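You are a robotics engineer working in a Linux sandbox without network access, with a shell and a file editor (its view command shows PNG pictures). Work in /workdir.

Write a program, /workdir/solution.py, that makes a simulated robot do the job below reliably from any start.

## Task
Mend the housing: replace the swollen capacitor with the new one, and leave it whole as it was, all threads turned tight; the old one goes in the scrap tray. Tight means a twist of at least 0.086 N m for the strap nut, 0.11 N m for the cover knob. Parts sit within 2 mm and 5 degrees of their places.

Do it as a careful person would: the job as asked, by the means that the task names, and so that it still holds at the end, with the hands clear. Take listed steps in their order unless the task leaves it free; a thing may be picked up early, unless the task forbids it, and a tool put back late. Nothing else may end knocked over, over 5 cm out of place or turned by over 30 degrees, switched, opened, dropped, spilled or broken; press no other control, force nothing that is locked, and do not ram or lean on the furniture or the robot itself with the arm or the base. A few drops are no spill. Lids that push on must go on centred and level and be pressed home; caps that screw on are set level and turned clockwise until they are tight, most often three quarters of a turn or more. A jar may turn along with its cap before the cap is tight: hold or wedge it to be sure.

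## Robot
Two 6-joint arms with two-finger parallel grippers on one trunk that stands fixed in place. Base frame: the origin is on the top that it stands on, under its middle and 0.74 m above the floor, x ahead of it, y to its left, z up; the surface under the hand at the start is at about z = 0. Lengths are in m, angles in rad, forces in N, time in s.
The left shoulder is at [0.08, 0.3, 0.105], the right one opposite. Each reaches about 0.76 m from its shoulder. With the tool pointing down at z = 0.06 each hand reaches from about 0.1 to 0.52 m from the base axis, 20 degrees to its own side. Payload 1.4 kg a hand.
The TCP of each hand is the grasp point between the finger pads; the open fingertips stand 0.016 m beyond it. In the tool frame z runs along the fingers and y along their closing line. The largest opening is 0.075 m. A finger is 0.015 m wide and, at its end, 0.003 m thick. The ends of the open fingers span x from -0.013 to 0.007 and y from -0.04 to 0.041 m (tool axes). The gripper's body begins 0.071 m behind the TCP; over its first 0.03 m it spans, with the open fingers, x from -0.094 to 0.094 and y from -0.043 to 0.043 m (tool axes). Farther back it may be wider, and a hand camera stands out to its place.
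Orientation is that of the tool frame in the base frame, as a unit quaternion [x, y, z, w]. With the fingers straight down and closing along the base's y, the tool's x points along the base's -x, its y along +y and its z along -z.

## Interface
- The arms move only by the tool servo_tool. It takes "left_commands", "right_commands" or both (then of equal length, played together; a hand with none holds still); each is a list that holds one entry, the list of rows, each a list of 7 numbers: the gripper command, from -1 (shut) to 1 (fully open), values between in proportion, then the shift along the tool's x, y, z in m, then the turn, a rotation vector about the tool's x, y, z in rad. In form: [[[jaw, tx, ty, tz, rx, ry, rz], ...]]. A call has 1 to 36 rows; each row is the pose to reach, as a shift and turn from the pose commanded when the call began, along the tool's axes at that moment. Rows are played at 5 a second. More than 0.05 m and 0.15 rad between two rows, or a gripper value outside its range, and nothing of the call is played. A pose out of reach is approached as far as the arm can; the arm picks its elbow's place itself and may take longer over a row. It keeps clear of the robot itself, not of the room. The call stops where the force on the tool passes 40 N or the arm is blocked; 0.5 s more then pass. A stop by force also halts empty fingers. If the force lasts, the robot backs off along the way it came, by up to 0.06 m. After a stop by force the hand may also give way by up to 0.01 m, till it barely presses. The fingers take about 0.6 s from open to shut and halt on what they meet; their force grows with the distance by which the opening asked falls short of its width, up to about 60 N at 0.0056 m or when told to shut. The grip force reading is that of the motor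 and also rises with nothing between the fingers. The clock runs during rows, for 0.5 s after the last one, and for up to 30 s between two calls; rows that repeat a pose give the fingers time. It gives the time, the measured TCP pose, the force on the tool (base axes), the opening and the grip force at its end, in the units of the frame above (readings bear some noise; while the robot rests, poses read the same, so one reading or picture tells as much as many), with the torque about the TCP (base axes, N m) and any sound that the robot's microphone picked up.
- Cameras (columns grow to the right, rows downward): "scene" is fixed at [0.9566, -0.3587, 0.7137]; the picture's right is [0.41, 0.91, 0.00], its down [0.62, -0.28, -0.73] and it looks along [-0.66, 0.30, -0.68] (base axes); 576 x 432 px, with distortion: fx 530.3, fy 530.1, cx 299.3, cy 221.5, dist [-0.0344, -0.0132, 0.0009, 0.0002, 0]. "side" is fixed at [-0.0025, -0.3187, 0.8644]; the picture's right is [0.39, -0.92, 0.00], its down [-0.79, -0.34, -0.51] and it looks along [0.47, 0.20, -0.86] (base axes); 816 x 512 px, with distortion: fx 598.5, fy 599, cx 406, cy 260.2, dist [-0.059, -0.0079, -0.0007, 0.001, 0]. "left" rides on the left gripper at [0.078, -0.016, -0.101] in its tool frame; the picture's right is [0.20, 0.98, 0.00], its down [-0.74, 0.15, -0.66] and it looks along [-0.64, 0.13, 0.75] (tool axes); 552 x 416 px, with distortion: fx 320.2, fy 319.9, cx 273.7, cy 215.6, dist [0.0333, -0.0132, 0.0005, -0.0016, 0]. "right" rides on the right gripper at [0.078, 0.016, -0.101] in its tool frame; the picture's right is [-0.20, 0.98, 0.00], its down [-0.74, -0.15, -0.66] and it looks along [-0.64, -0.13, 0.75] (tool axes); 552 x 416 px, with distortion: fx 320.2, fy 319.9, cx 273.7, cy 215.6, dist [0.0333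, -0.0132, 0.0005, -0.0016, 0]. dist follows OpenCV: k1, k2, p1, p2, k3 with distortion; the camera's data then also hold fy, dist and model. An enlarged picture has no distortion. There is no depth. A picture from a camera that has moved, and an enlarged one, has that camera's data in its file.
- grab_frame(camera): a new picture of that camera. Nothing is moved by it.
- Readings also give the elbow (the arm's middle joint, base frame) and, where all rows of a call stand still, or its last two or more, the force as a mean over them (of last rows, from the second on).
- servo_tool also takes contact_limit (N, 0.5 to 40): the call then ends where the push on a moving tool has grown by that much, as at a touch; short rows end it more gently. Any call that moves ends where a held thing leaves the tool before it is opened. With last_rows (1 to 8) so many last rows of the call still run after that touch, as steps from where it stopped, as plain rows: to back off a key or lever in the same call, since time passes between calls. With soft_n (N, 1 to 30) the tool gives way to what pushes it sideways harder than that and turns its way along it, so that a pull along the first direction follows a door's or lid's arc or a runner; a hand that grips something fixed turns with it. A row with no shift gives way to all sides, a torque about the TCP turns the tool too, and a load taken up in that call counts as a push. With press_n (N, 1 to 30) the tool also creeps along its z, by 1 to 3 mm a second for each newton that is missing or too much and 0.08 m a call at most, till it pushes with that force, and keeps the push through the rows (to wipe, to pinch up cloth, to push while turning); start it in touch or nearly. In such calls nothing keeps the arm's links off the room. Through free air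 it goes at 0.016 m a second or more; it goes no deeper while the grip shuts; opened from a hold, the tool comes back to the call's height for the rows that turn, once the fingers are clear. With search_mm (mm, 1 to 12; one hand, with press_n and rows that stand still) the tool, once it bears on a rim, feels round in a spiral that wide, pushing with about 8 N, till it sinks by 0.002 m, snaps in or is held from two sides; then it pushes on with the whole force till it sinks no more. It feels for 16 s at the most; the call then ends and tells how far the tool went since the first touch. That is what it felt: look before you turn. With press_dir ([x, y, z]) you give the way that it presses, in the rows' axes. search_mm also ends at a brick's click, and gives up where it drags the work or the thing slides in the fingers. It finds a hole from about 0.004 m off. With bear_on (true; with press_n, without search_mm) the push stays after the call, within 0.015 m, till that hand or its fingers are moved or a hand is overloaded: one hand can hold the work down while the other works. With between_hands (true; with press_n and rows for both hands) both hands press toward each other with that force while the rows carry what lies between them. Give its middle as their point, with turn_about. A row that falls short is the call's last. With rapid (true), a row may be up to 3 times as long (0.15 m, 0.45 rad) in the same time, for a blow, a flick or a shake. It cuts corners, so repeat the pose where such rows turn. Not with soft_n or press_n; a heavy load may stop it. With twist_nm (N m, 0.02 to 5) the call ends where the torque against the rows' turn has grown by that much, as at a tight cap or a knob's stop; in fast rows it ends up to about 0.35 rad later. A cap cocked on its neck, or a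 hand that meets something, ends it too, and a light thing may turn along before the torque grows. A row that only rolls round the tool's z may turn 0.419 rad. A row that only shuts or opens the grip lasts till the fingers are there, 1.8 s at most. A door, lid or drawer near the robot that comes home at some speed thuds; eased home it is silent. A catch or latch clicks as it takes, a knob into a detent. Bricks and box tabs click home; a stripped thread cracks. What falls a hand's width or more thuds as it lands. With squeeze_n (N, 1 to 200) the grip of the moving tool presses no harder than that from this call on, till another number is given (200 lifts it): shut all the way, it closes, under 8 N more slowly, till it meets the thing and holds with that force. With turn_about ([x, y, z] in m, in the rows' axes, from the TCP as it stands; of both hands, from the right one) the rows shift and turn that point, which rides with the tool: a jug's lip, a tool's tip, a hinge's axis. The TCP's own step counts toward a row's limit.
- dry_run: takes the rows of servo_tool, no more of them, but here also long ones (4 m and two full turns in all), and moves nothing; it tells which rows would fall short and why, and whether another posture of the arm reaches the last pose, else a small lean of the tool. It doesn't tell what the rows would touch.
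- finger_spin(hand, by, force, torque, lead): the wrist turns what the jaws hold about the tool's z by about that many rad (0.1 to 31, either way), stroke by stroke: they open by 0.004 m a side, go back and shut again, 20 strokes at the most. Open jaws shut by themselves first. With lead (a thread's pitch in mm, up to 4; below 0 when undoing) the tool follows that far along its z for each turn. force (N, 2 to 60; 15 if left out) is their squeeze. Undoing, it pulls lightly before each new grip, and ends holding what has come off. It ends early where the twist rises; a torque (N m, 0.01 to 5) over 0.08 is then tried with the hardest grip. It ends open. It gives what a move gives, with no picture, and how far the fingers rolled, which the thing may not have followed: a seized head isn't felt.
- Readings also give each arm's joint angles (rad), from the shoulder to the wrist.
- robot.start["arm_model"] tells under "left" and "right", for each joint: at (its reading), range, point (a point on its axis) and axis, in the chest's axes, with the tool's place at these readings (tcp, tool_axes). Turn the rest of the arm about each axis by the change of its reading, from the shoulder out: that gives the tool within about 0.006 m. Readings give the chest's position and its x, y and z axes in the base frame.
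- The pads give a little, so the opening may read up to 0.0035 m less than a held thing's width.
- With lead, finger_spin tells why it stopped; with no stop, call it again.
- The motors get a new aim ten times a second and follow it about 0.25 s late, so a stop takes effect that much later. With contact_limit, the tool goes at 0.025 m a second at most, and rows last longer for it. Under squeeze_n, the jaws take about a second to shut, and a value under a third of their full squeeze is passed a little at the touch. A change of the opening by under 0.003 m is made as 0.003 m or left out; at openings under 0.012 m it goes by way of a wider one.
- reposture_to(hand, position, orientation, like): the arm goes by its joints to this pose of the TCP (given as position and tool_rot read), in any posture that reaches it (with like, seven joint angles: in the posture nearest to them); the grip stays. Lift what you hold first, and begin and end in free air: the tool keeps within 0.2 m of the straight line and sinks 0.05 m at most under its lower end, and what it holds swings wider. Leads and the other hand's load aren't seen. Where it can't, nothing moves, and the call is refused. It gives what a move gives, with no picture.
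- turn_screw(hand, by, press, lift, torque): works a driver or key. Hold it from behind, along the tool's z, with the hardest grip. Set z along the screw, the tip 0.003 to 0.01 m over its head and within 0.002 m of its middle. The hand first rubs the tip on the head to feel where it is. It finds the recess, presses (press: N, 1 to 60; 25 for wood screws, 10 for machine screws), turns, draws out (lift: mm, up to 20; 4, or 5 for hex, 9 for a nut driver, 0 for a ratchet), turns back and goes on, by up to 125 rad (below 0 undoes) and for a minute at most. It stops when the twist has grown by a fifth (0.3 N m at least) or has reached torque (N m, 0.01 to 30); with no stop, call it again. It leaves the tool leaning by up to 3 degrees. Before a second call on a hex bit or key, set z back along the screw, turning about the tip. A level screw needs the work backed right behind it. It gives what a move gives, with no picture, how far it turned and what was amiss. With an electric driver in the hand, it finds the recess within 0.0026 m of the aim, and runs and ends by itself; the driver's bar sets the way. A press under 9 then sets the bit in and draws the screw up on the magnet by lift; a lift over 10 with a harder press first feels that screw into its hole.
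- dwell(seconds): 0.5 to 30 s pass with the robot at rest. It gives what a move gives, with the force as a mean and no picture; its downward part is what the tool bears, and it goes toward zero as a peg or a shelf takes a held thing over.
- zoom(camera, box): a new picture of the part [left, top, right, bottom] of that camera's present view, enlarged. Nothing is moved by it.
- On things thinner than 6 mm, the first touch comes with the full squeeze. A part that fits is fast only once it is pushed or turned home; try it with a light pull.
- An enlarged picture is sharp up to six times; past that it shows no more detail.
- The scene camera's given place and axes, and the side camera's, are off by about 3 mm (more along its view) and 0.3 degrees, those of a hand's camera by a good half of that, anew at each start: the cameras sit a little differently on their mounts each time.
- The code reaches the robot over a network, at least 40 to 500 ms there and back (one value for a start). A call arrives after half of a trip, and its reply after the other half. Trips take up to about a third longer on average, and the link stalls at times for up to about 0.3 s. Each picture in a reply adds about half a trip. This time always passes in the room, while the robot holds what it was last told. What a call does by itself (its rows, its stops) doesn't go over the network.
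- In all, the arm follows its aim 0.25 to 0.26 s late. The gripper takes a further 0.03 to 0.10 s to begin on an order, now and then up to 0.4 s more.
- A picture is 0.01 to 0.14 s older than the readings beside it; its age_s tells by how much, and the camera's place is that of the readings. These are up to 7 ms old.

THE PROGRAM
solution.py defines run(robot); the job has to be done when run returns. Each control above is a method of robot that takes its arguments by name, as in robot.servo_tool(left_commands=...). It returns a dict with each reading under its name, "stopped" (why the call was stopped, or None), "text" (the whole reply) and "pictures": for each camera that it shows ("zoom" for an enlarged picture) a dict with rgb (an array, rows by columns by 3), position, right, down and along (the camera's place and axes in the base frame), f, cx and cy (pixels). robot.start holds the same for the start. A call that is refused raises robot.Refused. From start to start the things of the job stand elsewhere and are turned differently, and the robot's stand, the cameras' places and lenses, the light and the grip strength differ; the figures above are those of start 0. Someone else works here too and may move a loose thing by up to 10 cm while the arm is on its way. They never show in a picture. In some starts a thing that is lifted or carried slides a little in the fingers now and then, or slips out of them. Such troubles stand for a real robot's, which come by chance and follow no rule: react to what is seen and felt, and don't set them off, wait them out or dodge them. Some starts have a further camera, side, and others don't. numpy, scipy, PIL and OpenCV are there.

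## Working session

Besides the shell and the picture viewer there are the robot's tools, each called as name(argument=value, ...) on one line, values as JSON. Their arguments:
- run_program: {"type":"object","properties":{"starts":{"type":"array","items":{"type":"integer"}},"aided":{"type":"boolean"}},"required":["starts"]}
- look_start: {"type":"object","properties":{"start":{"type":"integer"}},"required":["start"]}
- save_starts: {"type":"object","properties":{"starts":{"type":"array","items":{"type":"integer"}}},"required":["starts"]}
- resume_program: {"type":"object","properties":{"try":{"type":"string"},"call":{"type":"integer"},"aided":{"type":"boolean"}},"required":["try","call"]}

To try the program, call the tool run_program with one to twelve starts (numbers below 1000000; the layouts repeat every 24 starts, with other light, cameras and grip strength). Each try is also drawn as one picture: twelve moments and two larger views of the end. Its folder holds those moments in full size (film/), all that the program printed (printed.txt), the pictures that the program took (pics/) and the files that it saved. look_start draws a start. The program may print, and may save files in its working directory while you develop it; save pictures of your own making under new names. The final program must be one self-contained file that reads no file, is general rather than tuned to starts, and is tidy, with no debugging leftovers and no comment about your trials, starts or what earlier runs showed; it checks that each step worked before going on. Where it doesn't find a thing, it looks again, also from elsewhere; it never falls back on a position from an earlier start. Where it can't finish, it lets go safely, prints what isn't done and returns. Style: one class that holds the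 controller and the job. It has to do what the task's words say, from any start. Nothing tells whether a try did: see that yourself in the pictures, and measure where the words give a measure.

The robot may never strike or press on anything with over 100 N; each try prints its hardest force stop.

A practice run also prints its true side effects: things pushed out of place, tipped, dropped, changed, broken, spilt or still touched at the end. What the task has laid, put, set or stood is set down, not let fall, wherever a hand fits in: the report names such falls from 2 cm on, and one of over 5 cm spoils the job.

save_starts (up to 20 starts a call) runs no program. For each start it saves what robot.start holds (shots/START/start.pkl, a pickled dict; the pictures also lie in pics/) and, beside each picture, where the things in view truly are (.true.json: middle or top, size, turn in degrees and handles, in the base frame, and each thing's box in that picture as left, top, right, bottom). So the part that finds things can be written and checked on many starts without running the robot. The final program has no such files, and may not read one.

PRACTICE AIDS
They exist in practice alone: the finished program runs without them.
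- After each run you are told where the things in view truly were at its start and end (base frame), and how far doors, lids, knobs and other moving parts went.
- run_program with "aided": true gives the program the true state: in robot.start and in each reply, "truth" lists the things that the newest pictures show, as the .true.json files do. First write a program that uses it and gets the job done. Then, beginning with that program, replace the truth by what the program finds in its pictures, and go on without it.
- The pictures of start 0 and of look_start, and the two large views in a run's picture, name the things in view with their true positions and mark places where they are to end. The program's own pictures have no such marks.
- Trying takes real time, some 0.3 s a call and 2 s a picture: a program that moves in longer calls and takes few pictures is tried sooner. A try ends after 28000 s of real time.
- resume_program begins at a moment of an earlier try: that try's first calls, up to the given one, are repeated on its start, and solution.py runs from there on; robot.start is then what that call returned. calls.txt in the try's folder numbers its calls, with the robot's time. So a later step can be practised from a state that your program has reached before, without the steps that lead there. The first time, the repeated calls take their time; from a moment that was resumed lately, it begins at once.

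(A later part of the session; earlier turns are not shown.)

```bash
cd /workdir; cat src/e_*.py
```

```text
# ------------------------------------------------------------------ the job

class Unfinished(Exception):
    """The job cannot go on."""


class Mishap(Exception):
    """A step went wrong and may be tried again."""


# What the readings miss, and where the housing stands: joint offsets, joint flex per N m, play of the base joint,
# shift of the hand off its roll axis, turn of its camera about the fingertips, and the housing's x, y and yaw.
FIX_GUESS = np.r_[np.zeros(6), np.array([0.05, 0.12, 0.3, 1.1, -0.12]) * DEG, np.zeros(9)]
FIX_DOUBT = np.r_[np.array([1.5, 1.5, 1.5, 2, 2, 3, 0.03, 0.05, 0.1, 0.3, 0.05]) * DEG, MM, MM, 0.3 * MM, [0.2 * DEG] * 3, 4 * MM, 4 * MM, 0.05]
SLACK = np.array([3.5, 6.5, 9, 5.5, 2, 4]) * 1e-3  # how far each joint trails its command
ROLLS = np.array([0, 0.5, -0.5, 1, -1, 1.3, -1.3, 1.55, -1.55, 1.8, -1.8])  # yaws of the hand from the outward direction
WIDE = 0.075
HOVER = 0.024  # the height over a part of the housing at which the hand arrives and leaves
# Where a part is tried, round the place at which its seat is seen.
PROBES = [CENTRE] + [radius * MM * level(turn * 2 * np.pi / count) for radius, count in ((1.1, 6), (2.1, 9)) for turn in range(count)]


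class Job:
    def __init__(self, robot):
        self.robot = robot
        self.reading = robot.start
        self.arms = {side: self.read_arm(side) for side in ("left", "right")}
        self.arm = self.arms["right"]
        self.things = {}
        self.held = None
        self.sightings = []
        self.reserved = {}
        self.cells = lattice((0.15, 0), 0.7, 0.005)
        self.bare = np.zeros(len(self.cells), bool)
        self.yaw_known = False

    # -------------------------------------------------------------- readings

    def read_arm(self, side):
        start = self.robot.start
        model = start["arm_model"][side]
        chest = pose(start["chest position"], np.array(start["chest axes"], float).T)
        limits = np.array(model["range"])[JOINTS]
        tool = pose(model["tcp"], Rotation.from_matrix(np.array(model["tool_axes"]).T).as_matrix())
        arm = SimpleNamespace(side=side, at=np.array(model["at"])[JOINTS], low=limits[:, 0], high=limits[:, 1],
                              points=carry(chest, np.array(model["point"])[JOINTS]), tool=chest @ tool,
                              axes=unit(np.array(model["axis"])[JOINTS]) @ chest[:3, :3].T, lens=make_view(start["pictures"][side]),
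                              lens_shift=np.zeros(3), jaw=1.0, sense=0.0, lead=np.zeros(6), guess=FIX_GUESS.copy(), fix=FIX_GUESS.copy())
        arm.mount = inverse(self.read_pose(arm)) @ arm.lens.pose
        arm.skin = hand_skin(arm.mount)
        return arm

    def value(self, name, arm=None):
        return np.asarray(self.reading[f"{(arm or self.arm).side}_{name}"], float)

    def joints(self, arm=None):
        return self.value("joint angles", arm)[JOINTS]

    def gap(self):
        return float(self.value("finger_gap"))

    def read_pose(self, arm=None):
        arm = arm or self.arm
        return pose(self.value("position", arm), chain(arm, self.joints(arm))[0][:3, :3])

    def fine_joints(self):
        """The joint readings, refined by the finer reading of the hand's position."""
        q = self.joints()
        tool, points, axes = chain(self.arm, q)
        return q + np.linalg.pinv(jacobian(tool[:3, 3], points, axes)[:3], 0.05) @ (self.value("position") - tool[:3, 3])

    def bending(self, q, sense):
        """How the first eleven corrections act on the joint angles."""
        torques = gravity_torques(*chain(self.arm, q))
        return np.c_[np.eye(6), np.diag(torques)[:, 1:5], np.eye(6)[0] * sense]

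    def true_arm(self, q, sense=None):
        """The arm's model with the corrections that hold near this posture."""
        arm = self.arm
        error = self.bending(q, arm.sense if sense is None else sense) @ arm.fix[:11]
        return SimpleNamespace(**{**vars(arm), "at": arm.at - error, "tool": arm.tool @ pose(arm.fix[11:14])})

    def true_chain(self, q, sense=None):
        return chain(self.true_arm(q, sense), q)

    def true_pose(self, q, read, sense):
        return self.true_chain(q, sense)[0] @ inverse(chain(self.arm, q)[0]) @ read

    def tool(self):
        """Where the hand truly is, as far as is known."""
        return self.true_pose(self.joints(), self.read_pose(), self.arm.sense)

    def camera_mount(self):
        return pose(TIP, rot(self.arm.fix[14:17])) @ pose(self.arm.lens_shift - TIP) @ self.arm.mount

    def housing(self):
        x, y, yaw = self.arm.fix[17:]
        return upright((x, y, 0), yaw)

    def outward(self, point):
        return heading(point - self.arm.points[0])

    def hand_yaw(self):
        tool = self.tool()
        out = self.outward(tool[:3, 3])
        return out + wrap(facing(tool) - out)

    def reach(self, points, arm=None):
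        """How far points lie from the arm's base, seen from above."""
        return np.linalg.norm((points - (arm or self.arm).points[0])[..., :2], axis=-1)

    def joints_for(self, goal, near=None, margin=0.04):
        """The joint readings at which the hand truly is at goal, or None."""
        arm, q = self.arm, near
        if near is None:
            out, q = self.outward(goal[:3, 3]), arm.at.copy()
            q[0] += arm.axes[0, 2] * wrap(out - self.outward(arm.tool[:3, 3]))
            q[5] += np.sign(arm.axes[5, 2]) * wrap(facing(goal) - out)
            if not arm.low[5] - 0.5 < q[5] < arm.high[5] + 0.5:
                return None
        for _ in range(2):
            q = solve_joints(self.true_arm(q), goal, q, margin)
            if q is None:
                break
        return q

    # -------------------------------------------------------------- learning the arm's errors

    def note(self, view, place, information, flat=False):
        """Take a sighting of the housing, or of something flat on the table, into the arm's corrections."""
        turn = np.kron(np.eye(2), view.pose[:3, :3])
        self.sightings.append(SimpleNamespace(q=view.q, sense=view.sense, read=view.read, flat=flat,
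                                              seen=inverse(view.pose) @ place, information=turn.T @ information @ turn))
        self.calibrate(view.q)
        self.place_view(view)
        return view.pose @ self.sightings[-1].seen

    def calibrate(self, near):
        """Fit the corrections to all sightings, trusting most the recent ones from postures like this one."""
        arm = self.arm
        for _ in range(3):
            normal = np.diag(1 / FIX_DOUBT ** 2)
            target = normal @ (arm.guess - arm.fix)
            for age, sighting in enumerate(self.sightings[::-1]):
                tool, points, axes = self.true_chain(sighting.q, sighting.sense)
                tool = tool @ inverse(chain(arm, sighting.q)[0]) @ sighting.read
                camera = tool @ self.camera_mount()
                place = camera @ sighting.seen
                by_joints = jacobian(place[:3, 3], points, axes)
                by_turn = jacobian(place[:3, 3], carry(tool, TIP), tool[:3, :3].T)
                rates = np.c_[by_joints @ self.bending(sighting.q, sighting.sense), np.r_[tool[:3, :3], np.zeros((3, 3))], by_turn,
                              -np.eye(6)[:, [0, 1, 5]] * (not sighting.flat)]
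                turn = np.kron(np.eye(2), camera[:3, :3])
                spread = np.linalg.inv(turn @ sighting.information @ turn.T + 1e-3 * np.eye(6))
                slack = (0.01 + min(0.09, 0.3 * np.abs(sighting.q - near).max() + 0.02 * age)) * DEG
                doubt = [1, 1, 0.4 * MM, 0.3 * DEG, 0.3 * DEG, 10] if sighting.flat else [0.1 * MM] * 3 + [0.1 * DEG] * 3
                weight = np.linalg.inv(spread + by_joints @ by_joints.T * slack ** 2 + np.diag(doubt) ** 2)
                error = difference(flattened(place) if sighting.flat else self.housing(), place)
                sighting.misfit = error @ weight @ error
                weight /= 1 + sighting.misfit / 60
                normal += rates.T @ weight @ rates
                target += rates.T @ weight @ error
            arm.fix += np.linalg.solve(normal, target)

    def move_housing(self, place):
        """Take it that the housing now stands at this place, and keep what its sightings have taught."""
        place = flattened(place)
        change = inverse(self.housing()) @ place
        for sighting in self.sightings:
            if not sighting.flat:
                sighting.seen = sighting.seen @ change
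        step = np.r_[place[:2, 3], heading(place[:3, 0])] - self.arm.fix[17:]
        self.arm.guess[17:] += step
        self.arm.fix[17:] += step

    # -------------------------------------------------------------- moving

    def command(self, rows, bound=False, **options):
        """Play rows, and keep track of how far each joint's command leads the joint; bound: something holds the hand."""
        arm, before = self.arm, self.fine_joints()
        aim = chain(arm, before + arm.lead)[0] @ pose(rows[-1][1:4], rot(rows[-1][4:]))
        self.reading = self.robot.servo_tool(**{f"{arm.side}_commands": [rows]}, **options)
        after, stopped = self.fine_joints(), self.reading["stopped"]
        arm.sense = float(np.clip(arm.sense + (after[0] - before[0]) / 0.003, -1, 1))
        aimed = None if stopped else solve_joints(arm, aim, after, -0.1)
        arm.lead = np.zeros(6) if aimed is None else aimed - after
        if not bound:
            arm.lead = np.clip(arm.lead, -SLACK, SLACK)
        if self.held and self.gap() < 0.4 * self.held.width:
            raise Mishap(f"the {self.let_fall().name} slipped out of the fingers")
        if stopped and "twist_nm" not in options:
            raise Mishap(f"a move was cut short: {stopped}")
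        return stopped

    def play(self, path, jaw=None, **options):
        """Move through these joint readings, taking up the joints' slack, after setting the jaw if that is given."""
        arm, rows, stopped = self.arm, [], None
        last, lead, poses = self.fine_joints(), np.clip(arm.lead, -SLACK, SLACK), []
        for q in path:
            lead, last = np.clip(lead + 1.5 * (q - last), -SLACK, SLACK), q
            poses.append(chain(arm, np.clip(q + lead, arm.low, arm.high))[0])
        if jaw is not None:
            arm.jaw, rows = jaw, [[jaw, 0, 0, 0, 0, 0, 0]]
        while (poses or rows) and not stopped:
            origin, last, turn = inverse(chain(arm, self.fine_joints() + arm.lead)[0]), np.eye(4), np.zeros(3)
            while poses:
                step = difference(origin @ poses[0], last)
                count = int(max(np.linalg.norm(step[:3]) / 0.048, np.linalg.norm(step[3:]) / (0.44 if "rapid" in options else 0.148))) + 1
                if len(rows) + count > 36:
                    break
                for k in range(count):
                    row = nudged(last, step * (k + 1) / count)
                    turn = unwound(rotvec(row), turn)
                    rows.append([arm.jaw, *row[:3, 3].tolist(), *turn.tolist()])
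                last = origin @ poses.pop(0)
            stopped, rows = self.command(rows, **options), []
        return stopped

    def straight(self, goal, pace=0.03, start=None, near=None, margin=0.005):
        """Joint readings along a straight line to goal, or None where the arm cannot follow it."""
        start, near = (self.tool(), self.joints()) if start is None else (start, near)
        step = difference(goal, start)
        count = int(max(np.linalg.norm(step[:3]) / pace, np.linalg.norm(step[3:]) / min(0.13, 20 * pace))) + 1
        path = []
        for k in range(count):
            near = self.joints_for(nudged(start, step * (k + 1) / count), near, margin)
            if near is None:
                return None
            path.append(near)
        return path

    def slide(self, goal, pace=0.02, **options):
        path = self.straight(goal, pace)
        if path is None:
            raise Mishap("a place is out of the arm's reach")
        return self.play(path, **options)

    def settle(self, goal, tolerance=0.5 * MM, tries=3):
        """Creep to goal until the hand rests within tolerance of it."""
        for _ in range(tries):
            error = difference(goal, self.tool())
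            if np.linalg.norm(error[:3]) + 0.03 * np.linalg.norm(error[3:]) < tolerance:
                break
            self.slide(goal, 0.01)

    def sweep(self, q0, q1):
        """Joint readings in even steps from one posture to another."""
        fine = [chain(self.arm, q0 + (q1 - q0) * share)[0] for share in np.linspace(0, 1, 9)]
        steps = np.array([difference(b, a) for a, b in zip(fine, fine[1:])])
        length = max(np.linalg.norm(steps[:, :3], axis=1).max() / 0.04, np.linalg.norm(steps[:, 3:], axis=1).max() / 0.13)
        count = int(max(8 * length, np.abs(q1 - q0).max() / 0.16)) + 1
        return [q0 + (q1 - q0) * (k + 1) / count for k in range(count)]

    def set_jaw(self, opening=None, **options):
        """Open the fingers to this width, or shut them."""
        self.play([], jaw_for(opening), **options)
```

```bash
cd /workdir; cat src/f_*.py
```

```text
    # -------------------------------------------------------------- planning moves

    def place(self, thing):
        frames = {"table": lambda: np.eye(4), "housing": self.housing, "hand": self.tool}
        return frames[thing.holder]() @ thing.local

    def middle(self, thing):
        return carry(self.place(thing), thing.kind.middle)

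    def home(self, thing):
        return self.housing() @ thing.seat

    def solids(self, thing, place=None):
        place = self.place(thing) if place is None else place
        return [(place @ local, size) for local, size in thing.kind.solids]

    def foot(self, arm):
        x, y, _ = arm.points[0] / MM
        return [brick(x, y, 80, 200, 0, 12), drum(x, y, 55, 0, 160)]

    def links(self, arm):
        return [(pose(point), np.array([LINK])) for point in link_points(chain(arm, self.joints(arm))[1])]

    def obstacles(self, ignored=None):
        """All that the working arm has to keep clear of; its own foot comes first."""
        idle = next(arm for arm in self.arms.values() if arm is not self.arm)
        hand = [(self.read_pose(idle) @ place, size) for place, size in (brick(-5, 0, 215, 140, -160, -35), brick(-20, 0, 85, 120, -35, 25))]
        mast = [(place, size + 0.015) for place, size in MAST]
        things = [thing for thing in self.things.values() if thing.holder != "hand" and thing is not ignored]
        return self.foot(self.arm) + self.foot(idle) + self.links(idle) + hand + mast + [solid for thing in things for solid in self.solids(thing)]

    def hand_points(self, opening):
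        return self.arm.skin[:, :3] + self.arm.skin[:, 3:] * EY * opening / 2

    def room(self, q, points, solids):
        """At this posture, how far these points of the hand and the arm's links stay from the solids and from the table."""
        tool, joints, _ = self.true_chain(q)
        points = carry(tool, points)
        return np.array([min(clearance(points, solids), clearance(link_points(joints), solids[2:], LINK + 0.03) - LINK), points[:, 2].min()])

    def access(self, goal, lift, opening, solids, margin, floor=2.5 * MM):
        """Whether the hand can come to goal in a straight line from this shift off it."""
        points, need = self.hand_points(opening), (margin, floor)
        q = self.joints_for(goal) if carry(goal, points)[:, 2].min() >= floor else None
        if q is None or clearance(carry(goal, points), solids, margin) < margin:
            return False
        path = self.straight(shifted(goal, lift), 0.015, goal, q, 0.03)
        return path is not None and all((self.room(step, points, solids) >= need).all() for step in [q] + path)

    def steepest(self, point, roll=0.0):
        """The most upright pose in which the hand comfortably reaches a point, or None."""
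        out = self.outward(point)
        goals = (tool_down(point, out + roll, lean, out) for lean in np.arange(0, 1.5, 0.1))
        return next((goal for goal in goals if self.joints_for(goal, margin=0.06) is not None), None)

    def detours(self, q):
        """Postures that lie above this one or nearer to the arm's base."""
        tool = self.true_chain(q)[0]
        point, out = tool[:3, 3], self.outward(tool[:3, 3])
        roll, base, radius = np.clip(wrap(facing(tool) - out), -1.8, 1.8), self.arm.points[0] * (1, 1, 0), self.reach(point)
        places = [(radius, point[2] + 0.05, roll), (min(radius, 0.5), 0.16, roll), (min(radius, 0.45), 0.23, roll), (0.25, 0.2, roll),
                  (0.3, 0.3, roll), (0.28, 0.42, roll), (0.15, 0.17, roll), (0.15, 0.17, np.copysign(1.5, roll)), (0.14, 0.24, 0)]
        goals = [self.steepest(base + distance * level(out) + height * EZ, turn) for distance, height, turn in places]
        postures = [self.joints_for(goal) for goal in [shifted(tool, 0.03 * EZ), shifted(tool, 0.08 * EZ)] + goals if goal is not None]
        return [posture for posture in postures if posture is not None]

    def route(self, goal):
        """Joint readings along a clear way to this pose, or None."""
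        start, end, solids, points = self.joints(), self.joints_for(goal, margin=0.01), self.obstacles(), self.hand_points(self.gap())
        if end is None:
            return None
        if self.held:
            points = np.vstack([points, carry(self.held.local, self.held.kind.skin)])
        ends = [(self.true_chain(q)[0][:3, 3], self.room(q, points, solids) - MM) for q in (start, end)]

        def free(q):
            tip = self.true_chain(q)[0][:3, 3]
            need = np.min([room + 0.25 * max(0, np.linalg.norm(tip - at) - 0.035) for at, room in ends] + [(0.016, 0.025)], axis=0)
            return (self.room(q, points, solids) >= need).all()

        @cache
        def clear(a, b):
            return all(map(free, np.linspace(nodes[a], nodes[b], 3 * len(self.sweep(nodes[a], nodes[b])) + 1)[1:]))

        nodes = np.array([start, end])
        if not clear(0, 1):
            nodes = np.array([start, end, *filter(free, self.detours(start) + self.detours(end))])
        lengths = np.linalg.norm((nodes[:, None] - nodes) * (1, 1, 1, 1, 1, 0.5), axis=2) + 0.05
        while (before := dijkstra(lengths, indices=0, return_predecessors=True)[1])[1] >= 0:
            legs = [(before[1], 1)]
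            while legs[0][0]:
                legs.insert(0, (before[legs[0][0]], legs[0][0]))
            blocked = next((leg for leg in legs if not clear(*leg)), None)
            if blocked is None:
                return [q for a, b in legs for q in self.sweep(nodes[a], nodes[b]) + [nodes[b]]][:-1]
            lengths[blocked] = np.inf
        return None

    def travel(self, goal):
        path = self.route(goal)
        if path is None:
            raise Mishap("there is no clear way for the arm")
        self.play(path)

    def approach(self, goals, off=None):
        """Go to the first of these poses to which there is a clear way, or to the shift off(pose) from it; gives that pose or None."""
        for goal in islice(goals, 8):
            path = self.route(shifted(goal, off(goal)) if off else goal)
            if path is not None:
                self.play(path)
                return goal
        return None

    def vantages(self, point, distance, rolls=ROLLS):
        """Poses from which the hand's camera looks down on a point from beyond the fingertips, the best first."""
        out, solids, options = self.outward(point), self.obstacles(), []
        for roll in rolls:
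            for lean in np.arange(0.0, 1.3, 0.12):
                goal = tool_down(point, out + roll, lean, out) @ pose((-0.005, 0, -distance))
                if self.access(goal, CENTRE, WIDE, solids, 0.02) and carry(goal, self.hand_points(WIDE))[:, 2].min() > 0.035:
                    options.append((unit((goal @ self.arm.mount)[:3, 3] - point)[2] - 0.06 * abs(roll), goal))
                    break
        return [goal for _, goal in sorted(options, key=lambda option: -option[0])]

    def spots(self, thing, near):
        """Bare places on the table where this thing can be left, the handiest first."""
        side = int(len(self.cells) ** 0.5)
        room = cv2.distanceTransform(self.bare.reshape(side, side).astype(np.uint8), cv2.DIST_L2, 5).ravel() * 0.005
        radius, span = np.linalg.norm(thing.kind.size[:2]) / 2 if thing.kind.period else thing.kind.size[0] / 2, self.reach(self.cells)
        usable = (room > radius + 0.012) & (span > 0.15) & (span < 0.5)
        points, room, span = self.cells[usable], room[usable], span[usable]
        for solid in self.obstacles(thing) + [solid for name, (_, solids) in self.reserved.items() if name != thing.name for solid in solids]:
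            room = np.min([room] + [distances(points + height * EZ, solid) for height in (0.002, 0.02, 0.07)], axis=0)
        room -= radius
        scores = 2 * room.clip(max=0.045) - np.linalg.norm(points - near * (1, 1, 0), axis=1) - 2 * (np.abs(span - 0.3) - 0.06).clip(0)
        return points[peaks(points, np.where(room > 0.014, scores, -np.inf), 0.03, -np.inf, 40)] if len(points) else points

    def resting(self, thing, turn, spot):
        """The place in which the thing, turned this way, rests with its middle over a spot."""
        middle = turn @ thing.kind.middle
        return pose(spot - np.r_[middle[:2], (thing.kind.skin @ turn[2]).min()], turn)

    def landings(self, thing, grip, up, spots, opening, margin=0.008):
        """Poses in which the hand can leave a thing that it holds at grip on these spots, with its own direction up pointing up."""
        solids, hand = self.obstacles(thing), raising(up) @ grip[:3, :3]
        keep_clear = [points for name, (points, _) in self.reserved.items() if name != thing.name and len(points)]
        for spot in spots:
            for roll in np.r_[ROLLS, 2.05, -2.05]:
                turn = rot(EZ * (self.outward(spot) + roll - facing(hand))) @ raising(up)
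                place = self.resting(thing, turn, spot)
                if any(clearance(points, self.solids(thing, place)) < 0.012 for points in keep_clear):
                    break
                goal = place @ grip
                if self.access(goal, self.backing(goal), opening, solids, margin, 0):
                    yield goal

    def backing(self, goal):
        """The shift by which the hand draws back from a thing on the table."""
        return 0.042 * unit(EZ - 0.6 * goal[:3, 2])

    def holds(self, thing, place, leans=None):
        """Poses in which the hand holds an upright thing as it has to for fitting it."""
        point = carry(place, thing.kind.hold * EZ)
        yaws = heading(place[:3, 1]) + np.array([0, np.pi]) if thing.kind.period else self.outward(point) + ROLLS
        return (tip_at(point, yaw, lean) for lean in leans or thing.kind.leans for yaw in yaws)

    def fits_seat(self, thing, goal):
        """Whether the hand can bring the thing to its seat, or take it from there, in this pose."""
        return self.access(goal, max(thing.kind.entry + 0.008, HOVER) * EZ, thing.kind.opening, self.obstacles(thing), 0.2 * MM)

    def turning_range(self, thing):
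        """The lean, and the first and last yaw, of the longest stroke that the hand can make round a thread."""
        point = carry(self.home(thing), thing.kind.hold * EZ)
        yaws, best = self.outward(point) + np.linspace(-1.85, 1.85, 21), (0.5, None)
        for rank, lean in enumerate(thing.kind.leans):
            first = None
            for yaw in yaws:
                free = self.fits_seat(thing, tip_at(point, yaw, lean))
                first = (yaw if first is None else first) if free else None
                if free and yaw - first - 0.3 * rank > best[0]:
                    best = yaw - first - 0.3 * rank, (lean, first, yaw)
            if best[0] > 3.1:
                break
        if best[1] is None:
            raise Unfinished(f"the hand has no room to turn the {thing.name}")
        return best[1]

    def rough_grips(self, thing):
        """Ways to pick up a thing as it lies: pose, width and opening, with those first that let the hand stand it up."""
        place, kind, middle = self.place(thing), thing.kind, self.middle(thing)
        point, down, options = carry(place, (kind.middle + kind.hold * EZ) / 2), -place[:3, 2], []
        if kind.period:
            axes = [(place[:3, k], kind.width if k == 0 else kind.size[k]) for k in range(3) if abs(place[2, k]) < 0.5]
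        elif abs(down[2]) > 0.8:
            axes = [(level(self.outward(point) + turn), kind.width) for turn in np.arange(4) * np.pi / 4]
        else:
            axes = [(unit(np.cross(EZ, down)), kind.width), (down, kind.size[2])]
        skews, leans = np.array([0, 8, -8, 16, -16, 23, -23, 30, -30]) * DEG, np.array([0, 10, 20, 28, 34, 40, 45, 49, 51, 53, 56, 58]) * DEG
        for (axis, width), side, skew, lean in product(axes, (1, -1), skews, leans):
            yaw = heading(axis) + side * np.pi / 2 + skew
            hand = rot(-level(yaw) * side * np.arcsin(axis[2]) / 2) @ tool_down(CENTRE, yaw, lean)[:3, :3]
            slant = np.arccos(hand[:, 2] @ down)
            cost = (abs(slant - 39 * DEG) if slant < 42 * DEG else 0.5 + 0.3 * lean + 0.3 * (level(yaw) @ down < -0.7)) + 2 * abs(skew)
            for rise, short in product((0.003, 0.006, 0.009), (0.0, 0.007)):
                tip = (middle if abs(axis @ down) > 0.8 else point) + rise * EZ - short * level(yaw)
                options.append((cost + 30 * rise + 80 * short, pose(tip - 0.009 * hand[:, 2], hand), width, min(WIDE, width + 0.016 + 0.025 * abs(skew))))
        return [option[1:] for option in sorted(options, key=lambda option: option[0])]
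```

```bash
cd /workdir; cat src/g_*.py
```

```text
    # -------------------------------------------------------------- looking

    def look(self, point=None, radius=None):
        """A view from the hand, enlarged to this radius round a point if one is given, with the fingers masked."""
        side, lens = self.arm.side, self.arm.lens
        if point is None:
            picture = self.robot.grab_frame(camera=side)["pictures"][side]
        else:
            lens.pose = self.tool() @ self.camera_mount()
            half = max(radius * lens.focal[0] / np.linalg.norm(point - lens.pose[:3, 3]), lens.size[1] / 12)
            half = np.minimum(half * lens.size / lens.size[1], lens.size / 2)
            middle = np.clip(project(lens, point), half, lens.size - half)
            picture = self.robot.zoom(camera=side, box=[int(round(value)) for value in np.r_[middle - half, middle + half]])["pictures"]["zoom"]
        view = make_view(picture)
        view.q, view.sense, view.gap = self.joints(), self.arm.sense, self.gap()
        view.read = view.pose @ inverse(self.arm.mount)
        self.place_view(view)
        for solid in finger_solids(view.gap):
            paint(view, view.blind, carry(view.tool, solid), 0.011 * view.focal[0])
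        return view

    def place_view(self, view):
        view.tool = self.true_pose(view.q, view.read, view.sense)
        view.pose = view.tool @ self.camera_mount()

    def room_views(self):
        """A new view from each fixed camera, with the robot and the leaflet masked."""
        robot = MAST + [(place, 0.7 * size) for arm in self.arms.values() for place, size in self.links(arm)]
        cameras = [camera for camera in ("scene", "side") if camera in self.robot.start["pictures"]]
        return [masked(make_view(self.robot.grab_frame(camera=camera)["pictures"][camera]), robot) for camera in cameras]

    def without_decoys(self, view, thing):
        """The view with the leaflet and the other things of this one's colour masked."""
        others = [other for other in self.things.values() if other is not thing and other.sure and other.holder != "hand"
                  and other.kind.colour in (None, thing.kind.colour) and not (other.holder == "housing" and self.closed() and other.name != "knob")]
        return masked(view, [(place, size + 0.004) for other in others for place, size in self.solids(other)[:1 if other.kind is LEAFLET else None]])

    def closed(self):
        return "cover" not in self.things or self.things["cover"].holder == "housing"

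    def find_camera(self):
        """Find from the outline of the open fingers where the camera sits on the hand."""
        view = self.look(self.tool()[:3, 3], 0.045)
        view.pose, view.blind = self.arm.mount, np.zeros_like(view.blind)
        shape = finger_outline(view.gap)
        place, _ = slide_shape(view, shape, np.eye(4), 5 * MM)
        fit = fit_shape([view], shape, place, np.r_[[3 * MM] * 3, [1e-5] * 3], np.array([2, 1, 0.6, 0.5]) * MM, np.eye(4))
        if fit.support > 0.7:
            self.arm.lens_shift = -fit.place[:3, 3]
        return fit.support > 0.7

    def map_table(self, views):
        """Map the table's top: the convex outline of the even wood that these views show joined to the things on it."""
        side = int(len(self.cells) ** 0.5)
        marks = np.array([self.middle(thing)[:2] for thing in self.things.values()] + [(0, 0)])
        nearest = np.linalg.norm(self.cells[:, None, :2] - marks, axis=2).min(1)
        top = self.bare | (nearest < 0.04)
        for view in views:
            grey = cv2.GaussianBlur(view.image.mean(-1), (0, 0), 1)
            even = np.hypot(*np.gradient(grey)) < 0.028
            wood = spot_values(view, cv2.medianBlur(tint(view, "wood"), 5) * even, self.cells, np.zeros((1, 2))) > 0.7
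            wood = cv2.morphologyEx(wood.reshape(side, side).astype(np.uint8), cv2.MORPH_OPEN, np.ones((7, 7), np.uint8))
            regions = cv2.connectedComponents(wood, connectivity=4)[1].ravel()
            top |= np.isin(regions, regions[(nearest < 0.1) & (regions > 0)])
        hull = cv2.convexHull(cv2.findNonZero(top.reshape(side, side).astype(np.uint8)))
        self.bare = cv2.fillConvexPoly(np.zeros((side, side), np.uint8), hull, 1).ravel() > 0

    def survey(self, views):
        """Look in these views for the things that have not been found yet; gives the names of those still missing."""
        things = self.things
        for name, kind in (("housing", HOUSING), ("leaflet", LEAFLET), ("tray", TRAY), ("new capacitor", CAPACITOR), ("board", BOARD)):
            if name in things:
                continue
            thing = SimpleNamespace(name=name, kind=kind, holder="table", local=None, sure=kind is not CAPACITOR)
            seen = [self.without_decoys(view, thing) for view in views]
            if kind is LEAFLET and "housing" in things:
                thing.local = find_leaflet(views, self.middle(things["housing"]))
            elif kind is CAPACITOR:
                thing.local = next((pose(point) for point, score in find_patches(seen, kind) if score > 0.4), None)
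            elif kind is BOARD and "new capacitor" in things:
                thing.local = find_flat(seen, kind, self.middle(things["new capacitor"]), 0.16)
            elif kind in (HOUSING, TRAY):
                thing.local = find_flat(seen, kind)
            if thing.local is not None:
                things[name] = thing
        return [name for name in ("housing", "leaflet", "tray", "new capacitor") if name not in things]

    def sight_housing(self, reach=4 * MM, view=None):
        """Look at the housing and correct the arm by it; tells whether it is where it should be."""
        place, closed = self.housing(), self.closed()
        view = view or self.look(place[:3, 3] + 0.045 * EZ, 0.08 + reach)
        view = masked(view, [(at, size + 0.002) for at, size in self.solids(self.held)] if self.held else [])
        shape = closed_outline if closed else open_outline([name for name, thing in self.things.items() if thing.holder == "housing"])
        spread = np.r_[[0.01] * 3, 0.04, 0.04, 0.1]
        if closed or self.yaw_known:
            fit = fit_shape([view], shape, slide_shape(view, shape, place, reach)[0], spread, np.array([4 if closed else 3, 2, 1, 0.8]) * MM)
        else:
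            turns = [place @ upright(CENTRE, yaw) for yaw in np.arange(0, 2 * np.pi, 5 * DEG)]
            fit = recognise(view, shape, turns, reach, spread, np.array([3, 2, 1, 0.8]) * MM)
        if fit.support < (0.55 if closed else 0.7) or fit.count < 60:
            return False
        if not (closed or self.yaw_known):
            self.move_housing(upright(place[:3, 3], heading(fit.place[:3, 0])))
            cover = self.things["cover"]
            cover.seat = inverse(self.housing()) @ upright(self.housing()[:3, 3], heading(place[:3, 0])) @ cover.seat
            self.yaw_known = True
        elif len(self.sightings) > 4 and np.linalg.norm(difference(fit.place, place)[:2]) > 5 * MM:
            self.move_housing(fit.place)
        self.note(view, fit.place, fit.information)
        return True

    def check_housing(self):
        """Make sure of the housing's place, and find it again if it has been moved."""
        if self.sight_housing() or self.sight_housing(0.025):
            return
        housing = self.things["housing"]
        housing.sure = False
        raise Mishap("the housing is not where it was")

    def sight(self, thing, reach=6 * MM):
        """Look at a thing on the table and take up its place; tells whether it is still there."""
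        place, kind = self.place(thing), thing.kind
        view = self.look(self.middle(thing), kind.size.max() * 0.6 + 0.012)
        erect = place[2, 2] > 0.9999
        spread = np.r_[0.006, 0.006, 0.0008, 1e-3, 1e-3, 0.1] if erect else np.r_[0.003, 0.003, 0.002, 0.04, 0.04, 0.06]
        middle = self.middle(thing)[None]
        shape = screened(kind.outline, place, [solid for solid in self.obstacles(thing) if kind.size.min() * 0.6 < distances(middle, solid)[0] < 0.1])
        fit = recognise(view, shape, [place], reach, spread, np.array([2.5, 1.5, 1, 0.7]) * MM)
        if not self.plausible(view, kind, fit):
            return False
        thing.local = upright(fit.place[:3, 3], heading(fit.place[:3, 0])) if erect else fit.place
        return True

    def plausible(self, view, kind, fit):
        """Whether a fit has enough edges, and the thing's colour within them."""
        place, size = kind.solids[-1]
        pixels = project(view, carry(fit.place, skin((place, 0.7 * size), size.max() / 4)))
        seen = in_sight(view, pixels)
        return fit.support > 0.6 and fit.count > 20 and seen.any() and sample(tint(view, kind.colour), pixels[seen]).mean() > 0.15

    def sight_held(self, view=None, strict=True):
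        """See how the thing lies in the fingers."""
        thing, kind = self.held, self.held.kind
        view = view or self.look(self.middle(thing), kind.size.max() * 0.6 + 0.012)
        local = SimpleNamespace(**{**vars(view), "pose": self.camera_mount()})
        fits = [fit_shape([local], kind.outline, thing.local, np.r_[2 * MM, 0.5 * MM, 0.8 * MM, 0.02, 0.03, 0.02], np.array([2, 1.2, 0.8, 0.6]) * MM)]
        if fits[0].support < 0.85:
            pads = np.array([0, 0, 0.01])
            for turn in (0, 0.15, -0.15, 0.35, -0.35, 0.6, -0.6):
                place = slide_shape(local, kind.outline, pose(pads, rot(EY * turn)) @ pose(-pads) @ thing.local, 8 * MM)[0]
                fits.append(fit_shape([local], kind.outline, place, np.r_[4 * MM, 1.5 * MM, 4 * MM, 0.08, 0.12, 0.08], np.array([3, 2, 1, 0.6]) * MM))
            fits[0].support += 0.08
        fit = max(fits, key=lambda entry: entry.support * (entry.count > 20))
        if fit.support > 0.6:
            thing.local = fit.place
        return fit.support > 0.6

    def sight_flat(self, thing, view, reach):
        """Take up the place of the tray or the board from a view of the hand, and correct the arm by it."""
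        place = self.place(thing)
        turns = [place @ upright(CENTRE, yaw) for yaw in np.arange(0, np.pi, 9 * DEG)]
        fit = recognise(view, thing.kind.outline, turns, reach, np.r_[0.01, 0.01, 0.005, 0.02, 0.02, 0.1], np.array([6, 4, 2, 1.5]) * MM)
        if fit.support < 0.6 or fit.count < 60:
            return False
        thing.local = flattened(self.note(view, fit.place, fit.information, flat=True))
        return True

    def spot(self, thing, point):
        """Look for a thing, lying in any way, round this point."""
        kind, wide = thing.kind, self.look()
        board = self.things.get("board")
        if board and np.linalg.norm(self.middle(board) - point) < 0.13:
            self.sight_flat(board, wide, 0.025)
        for foot, _ in find_patches([self.without_decoys(wide, thing)], kind, point, 0.14)[:3]:
            if kind is TRAY:
                thing.local = upright(foot)
                if self.sight_flat(thing, wide, 0.04):
                    return True
                continue
            view = self.look(foot + kind.middle[2] * EZ, kind.size.max() * 0.6 + 0.02)
            middle = foot + kind.middle[2] * EZ
            places = [pose(middle - turn @ kind.middle, turn) for turn in postures(kind)]
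            fit = recognise(view, kind.outline, places, 0.3 * kind.size.max() + 0.004, np.r_[0.01, 0.01, 0.006, 0.15, 0.15, 0.15], np.array([3, 2, 1.5, 1, 0.7]) * MM)
            if self.plausible(view, kind, fit):
                yaw = heading(fit.place[:3, 0]) if kind.period else heading(thing.local[:3, 0])
                thing.local = upright(fit.place[:3, 3], yaw) if fit.place[2, 2] > 0.98 else fit.place
                return True
        return False

    def clues(self, thing):
        """Places at which to look for a thing, the likeliest first."""
        last = self.middle(thing) * (1, 1, 0)
        yield last
        for region in ((last, 0.2), ((0.15, 0), 0.7)):
            yield from (point for point, _ in find_patches([self.without_decoys(view, thing) for view in self.room_views()], thing.kind, *region)[:2])
        yield from (last + 0.1 * level(turn) for turn in np.arange(6) * np.pi / 3)

    def locate(self, thing):
        """Find a thing on the table with the hand's camera, wherever it has got to."""
        if not self.held:
            self.set_jaw(WIDE)
        for point in self.clues(thing):
            vantages = self.vantages(point + 0.01 * EZ, 0.13 if thing.kind.size.max() > 0.1 else 0.1)
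            if self.approach(vantages) is not None and self.spot(thing, point):
                thing.sure = True
                return
        raise Unfinished(f"the {thing.name} cannot be found")
```

```bash
cd /workdir; sed -n 1,260p src/h_*.py
```

```text
    # -------------------------------------------------------------- taking and leaving things

    def grasp(self, thing, width):
        """Shut the fingers on a thing and check that it is there."""
        place = self.place(thing)
        self.set_jaw(squeeze_n=thing.kind.squeeze)
        if abs(self.gap() - width) > 0.0035 + 0.15 * width:
            self.set_jaw(min(WIDE, max(self.gap(), width) + 0.008))
            self.slide(shifted(self.tool(), 0.03 * EZ))
            thing.sure = thing.holder != "table"
            raise Mishap(f"the fingers missed the {thing.name}")
        thing.width, thing.local = self.gap(), squared(thing.kind, inverse(self.tool()) @ place)
        thing.holder, self.held = "hand", thing

    def release(self, holder, place, opening):
        self.slide(self.tool())
        self.held.holder, self.held.local, self.held = holder, place, None
        self.set_jaw(opening)

    def let_fall(self):
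        """Note that the held thing has left the fingers."""
        thing, self.held = self.held, None
        thing.local, thing.holder, thing.sure = flattened(self.place(thing)), "table", False
        return thing

    def pick(self, thing, goal, width, opening):
        """Pick a thing up from the table, following it with the camera on the way down."""
        self.set_jaw(opening)
        self.travel(shifted(goal, self.backing(goal)))
        for share in (0.45, 0.0):
            before = self.place(thing)
            if not self.sight(thing, 8 * MM if share else 3 * MM):
                thing.sure = False
                raise Mishap(f"the {thing.name} is not where it was")
            middle = carry(before, thing.kind.middle)
            goal = shifted(about(middle, difference(self.place(thing), before)[5]) @ goal, self.middle(thing) - middle)
            self.slide(shifted(goal, share * self.backing(goal)), 0.008)
        self.settle(goal, 0.7 * MM)
        self.grasp(thing, width)
        self.slide(shifted(self.tool(), self.backing(goal)), 0.01)

    def set_down(self, plan, floor=0.0):
        """Lower the held thing until it bears on the floor, in the first pose that the plan gives for its grip, and let go."""
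        thing = self.held
        opening = max(thing.width + 0.012, thing.kind.opening)
        goal = self.approach(plan(inverse(thing.local), opening), self.backing)
        if goal is None:
            raise Mishap(f"there is no place to leave the {thing.name}")
        before = thing.local
        seen = self.sight_held()
        if np.linalg.norm(difference(thing.local, before)[3:]) > 2 * DEG and (goal @ before)[2, 2] > 0.99:
            goal = self.approach([*islice(plan(inverse(thing.local), opening), 1), goal], self.backing)
        goal = shifted(goal, (floor - carry(goal @ thing.local, thing.kind.skin)[:, 2].min()) * EZ)
        self.slide(shifted(goal, 0.012 * EZ), 0.015)
        for depth in (0.004, 0.009, 0.014):
            self.slide(shifted(goal, -depth * EZ), 0.004, bound=True)
            if self.tool()[2, 3] > goal[2, 3] - depth + 0.0025:
                break
        else:
            self.bare &= np.linalg.norm((self.cells - goal[:3, 3])[:, :2], axis=1) > 0.05
            self.slide(shifted(goal, self.backing(goal)))
            raise Mishap(f"the {thing.name} met no ground")
        place = self.place(thing)
        standing = seen and place[2, 2] > 0.99
        self.release("table", upright(place[:3, 3], heading(place[:3, 0])) if standing else place, opening)
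        thing.sure = seen
        self.slide(shifted(self.tool(), self.backing(goal)), 0.012)

    def parking(self, thing, up, near):
        """A plan for leaving a thing on the table with its own direction up pointing up."""
        spots = self.spots(thing, near)
        return lambda grip, opening: self.landings(thing, grip, up, spots, opening)

    def park(self):
        thing = self.held
        self.set_down(self.parking(thing, EZ, self.middle(thing)))

    def standing(self, thing):
        return thing.local[2, 2] > 0.9999

    def first_grip(self, thing):
        """The best way to pick up a thing as it lies."""
        solids = self.obstacles(thing)
        for goal, width, opening in self.rough_grips(thing):
            if self.access(goal, self.backing(goal), opening, solids, 1.5 * MM):
                return goal, width, opening
        raise Unfinished(f"the {thing.name} lies where the hand cannot take it")

    def righting(self, thing):
        """A plan for leaving a thing upright where the hand can take it again, or else lying so that it can be stood up."""
        spots, solids, kind = self.spots(thing, self.housing()[:3, 3]), self.obstacles(thing), thing.kind
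        lying = max(np.r_[np.eye(3), -np.eye(3)], key=lambda axis: self.place(thing)[2, :3] @ axis)

        def plan(grip, opening):
            for goal in self.landings(thing, grip, EZ, spots, opening, 0.006) if grip[2, 2] < -np.cos(50 * DEG) else ():
                holds = islice(self.holds(thing, goal @ inverse(grip), (0.2,)), 2)
                if all(self.access(hold, self.backing(hold), kind.opening, solids, 0.006) for hold in holds):
                    yield goal
            for room, tilt in product((0.02, 0.008, None), (0, 0.15, 0.3)):
                for goal in self.landings(thing, grip, unit(lying - tilt * grip[:3, 2]), spots, opening):
                    place = goal @ inverse(grip)
                    steep = tip_at(carry(place, kind.middle) + 0.008 * EZ, heading(-place[:3, 2]), 51 * DEG)
                    handy = abs(wrap(facing(steep) - self.outward(steep[:3, 3]))) < 1.1
                    if room is None or handy and self.access(steep, self.backing(steep), opening, solids, room):
                        yield goal
        return plan

    def stand_up(self, thing):
        """See to it that a thing stands upright on the table."""
        for _ in range(5):
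            if not self.held:
                if not thing.sure:
                    self.locate(thing)
                if self.standing(thing) and self.reach(self.middle(thing)) < 0.45:
                    return
                self.pick(thing, *self.first_grip(thing))
                self.sight_held()
            self.set_down(self.righting(thing))
            thing.sure = thing.sure and self.sight(thing)
        raise Mishap(f"the {thing.name} does not stay upright")

    def fetch(self, thing):
        """Pick a part up from the table in a grip with which it can be fitted."""
        self.stand_up(thing)
        place, kind, solids = self.place(thing), thing.kind, self.obstacles(thing)
        leans = self.turning_range(thing)[:1] if kind.pitch else None
        for turn in (0, np.pi) if kind.period else ROLLS:
            for goal in self.holds(thing, place, leans):
                seated = self.home(thing) @ upright(CENTRE, turn) @ inverse(place) @ goal
                if self.access(goal, self.backing(goal), kind.opening, solids, 2 * MM) and (kind.pitch or self.fits_seat(thing, seated)):
                    self.pick(thing, goal, kind.width, kind.opening + 0.004)
                    thing.turn = turn
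                    return
        raise Unfinished(f"the hand cannot hold the {thing.name} so as to fit it")

    # -------------------------------------------------------------- working in the housing

    def reach_into(self, thing, aim):
        """Bring the open fingers round a part of the housing; aim gives their pose."""
        self.set_jaw(thing.kind.opening)
        self.travel(shifted(aim(), HOVER * EZ))
        self.check_housing()
        self.slide(shifted(aim(), 0.014 * EZ), 0.01)
        self.settle(shifted(aim(), 0.014 * EZ), tries=1)
        self.slide(aim(), 0.005)
        self.settle(aim())

    def draw_out(self, thing):
        """Lift the held part straight off its seat, pulling harder step by step if it sticks."""
        start = self.tool()
        rise = self.home(thing)[2, 3] + thing.kind.entry + 0.008 - self.place(thing)[2, 3]
        self.slide(shifted(start, 0.012 * EZ), 0.003, bound=True)
        for pull in (0.017, 0.022, 0.027, 0.032):
            if self.tool()[2, 3] > start[2, 3] + 0.007:
                return self.slide(shifted(start, max(rise, 0.015) * EZ), 0.008)
            self.slide(shifted(start, pull * EZ), 0.05, bound=True)
        self.slide(start)
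        self.release("housing", thing.seat, thing.kind.opening)
        self.slide(shifted(start, HOVER * EZ), 0.01)
        raise Mishap(f"the {thing.name} does not come off")

    def lift_off(self, thing):
        goal = next((goal for goal in self.holds(thing, self.home(thing)) if self.fits_seat(thing, goal)), None)
        if goal is None:
            raise Unfinished(f"the hand cannot get at the {thing.name}")
        grip = inverse(self.housing()) @ goal
        self.reach_into(thing, lambda: self.housing() @ grip)
        self.grasp(thing, thing.kind.width)
        self.draw_out(thing)

    def stroke(self, thing, grip, start, end, rise, pull=0.0, step=0.27, **options):
        """Turn the hand round a thread from one yaw to another, holding its part at grip and following its rise."""
        axis, q, path = self.place_on_thread(thing), self.joints(), []
        count = int(abs(end - start) / step) + 1
        for share, extra in [((k + 1) / count, 0) for k in range(count)] + ([(1, pull / 2), (1, pull)] if pull else []):
            q = self.joints_for(upright(axis + (share * rise + extra) * EZ, start + share * (end - start)) @ grip, q, 0.005)
            if q is None:
                raise Mishap("a stroke is out of the arm's reach")
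            path.append(q)
        return self.play(path, **({"rapid": True} if step > 0.14 else {}), **options)

    def place_on_thread(self, thing):
        return self.home(thing)[:3, 3] + thing.raised * EZ

    def unscrew(self, thing):
        """Turn a nut or the knob until it comes off in the fingers."""
        kind = thing.kind
        lean, first, last = self.turning_range(thing)
        grip, rise = tip_at(kind.hold * EZ, 0, lean), kind.pitch * (last - first) / (2 * np.pi)

        def aim():
            return upright(self.place_on_thread(thing), first) @ grip

        self.reach_into(thing, aim)
        for count in range(int(3 * kind.rest / rise)):
            pull = 0.006 * (thing.raised + rise > 0.55 * kind.rest)
            self.stroke(thing, grip, first, last, rise, pull, jaw=-1.0, bound=True, squeeze_n=kind.squeeze)
            if self.gap() < 0.7 * kind.width:
                raise Mishap(f"the fingers missed the {thing.name}")
            thing.raised = min(thing.raised + rise, kind.rest)
            if pull and self.tool()[2, 3] > aim()[2, 3] + 0.6 * pull:
                thing.holder, thing.local, thing.width, self.held = "hand", inverse(grip), self.gap(), thing
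                return self.draw_out(thing)
            self.stroke(thing, grip, last, first, 0, jaw=jaw_for(kind.opening))
            if count % 4 == 0:
                self.check_housing()
            self.settle(aim(), MM, 1)
        raise Unfinished(f"the {thing.name} does not come loose")

    def take_off(self, thing):
        if thing.holder == "housing":
            (self.unscrew if thing.kind.pitch else self.lift_off)(thing)
        if thing.holder == "hand":
            self.park()
        if not (self.closed() or self.yaw_known):
            self.study_housing()

    def scrap(self, thing):
        """Pull the old capacitor and set it down in the tray."""
        tray = self.things["tray"]
        if thing.holder == "housing":
            self.lift_off(thing)
        elif thing.holder == "table":
            self.locate(thing)
            if self.in_tray(thing):
                return
            self.pick(thing, *self.first_grip(thing))
        self.locate(tray)
        self.set_down(self.binning(thing), 0.004)

    def in_tray(self, thing):
        return (np.abs(carry(inverse(self.place(self.things["tray"])), self.middle(thing))[:2]) < (0.06, 0.05)).all()

    def binning(self, thing):
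        """A plan for leaving a capacitor in the tray, as upright and as near its middle as the arm can."""
        tray = self.things["tray"]
        offsets = sorted(([x, y, 0.004] for x in np.linspace(-0.032, 0.032, 5) for y in np.linspace(-0.022, 0.022, 3)), key=np.linalg.norm)
        walls = self.solids(tray)[1:]

        def plan(grip, opening):
            for tilt in np.arange(0, 1.3, 0.15):
                up = np.cos(tilt) * EZ + np.sin(tilt) * unit(-grip[:3, 0] * (1, 1, 0))
                for goal in self.landings(thing, grip, up, carry(self.place(tray), offsets), opening, 0.006):
                    if clearance(carry(goal @ inverse(grip), thing.kind.skin), walls) > 0.008:
                        yield goal
        return plan

    def seat(self, thing, aim, rests):
        """Lower the held part onto its seat, feeling round for it; aim gives the part's place, rests whether it has got there."""
        kind = thing.kind
        over = (kind.entry + 0.006) * EZ
        self.travel(shifted(aim() @ inverse(thing.local), over + 0.002 * EZ))
        for count, offset in enumerate(PROBES):
            if count % 3 == 0:
                view = self.look(self.place(thing)[:3, 3] * (1, 1, 0) + 0.05 * EZ, 0.075) if kind is not COVER else None
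                if not self.sight_held():
                    raise Mishap(f"the {thing.name} lies askew in the fingers")
                if view and not self.sight_housing(view=view):
                    self.check_housing()
```

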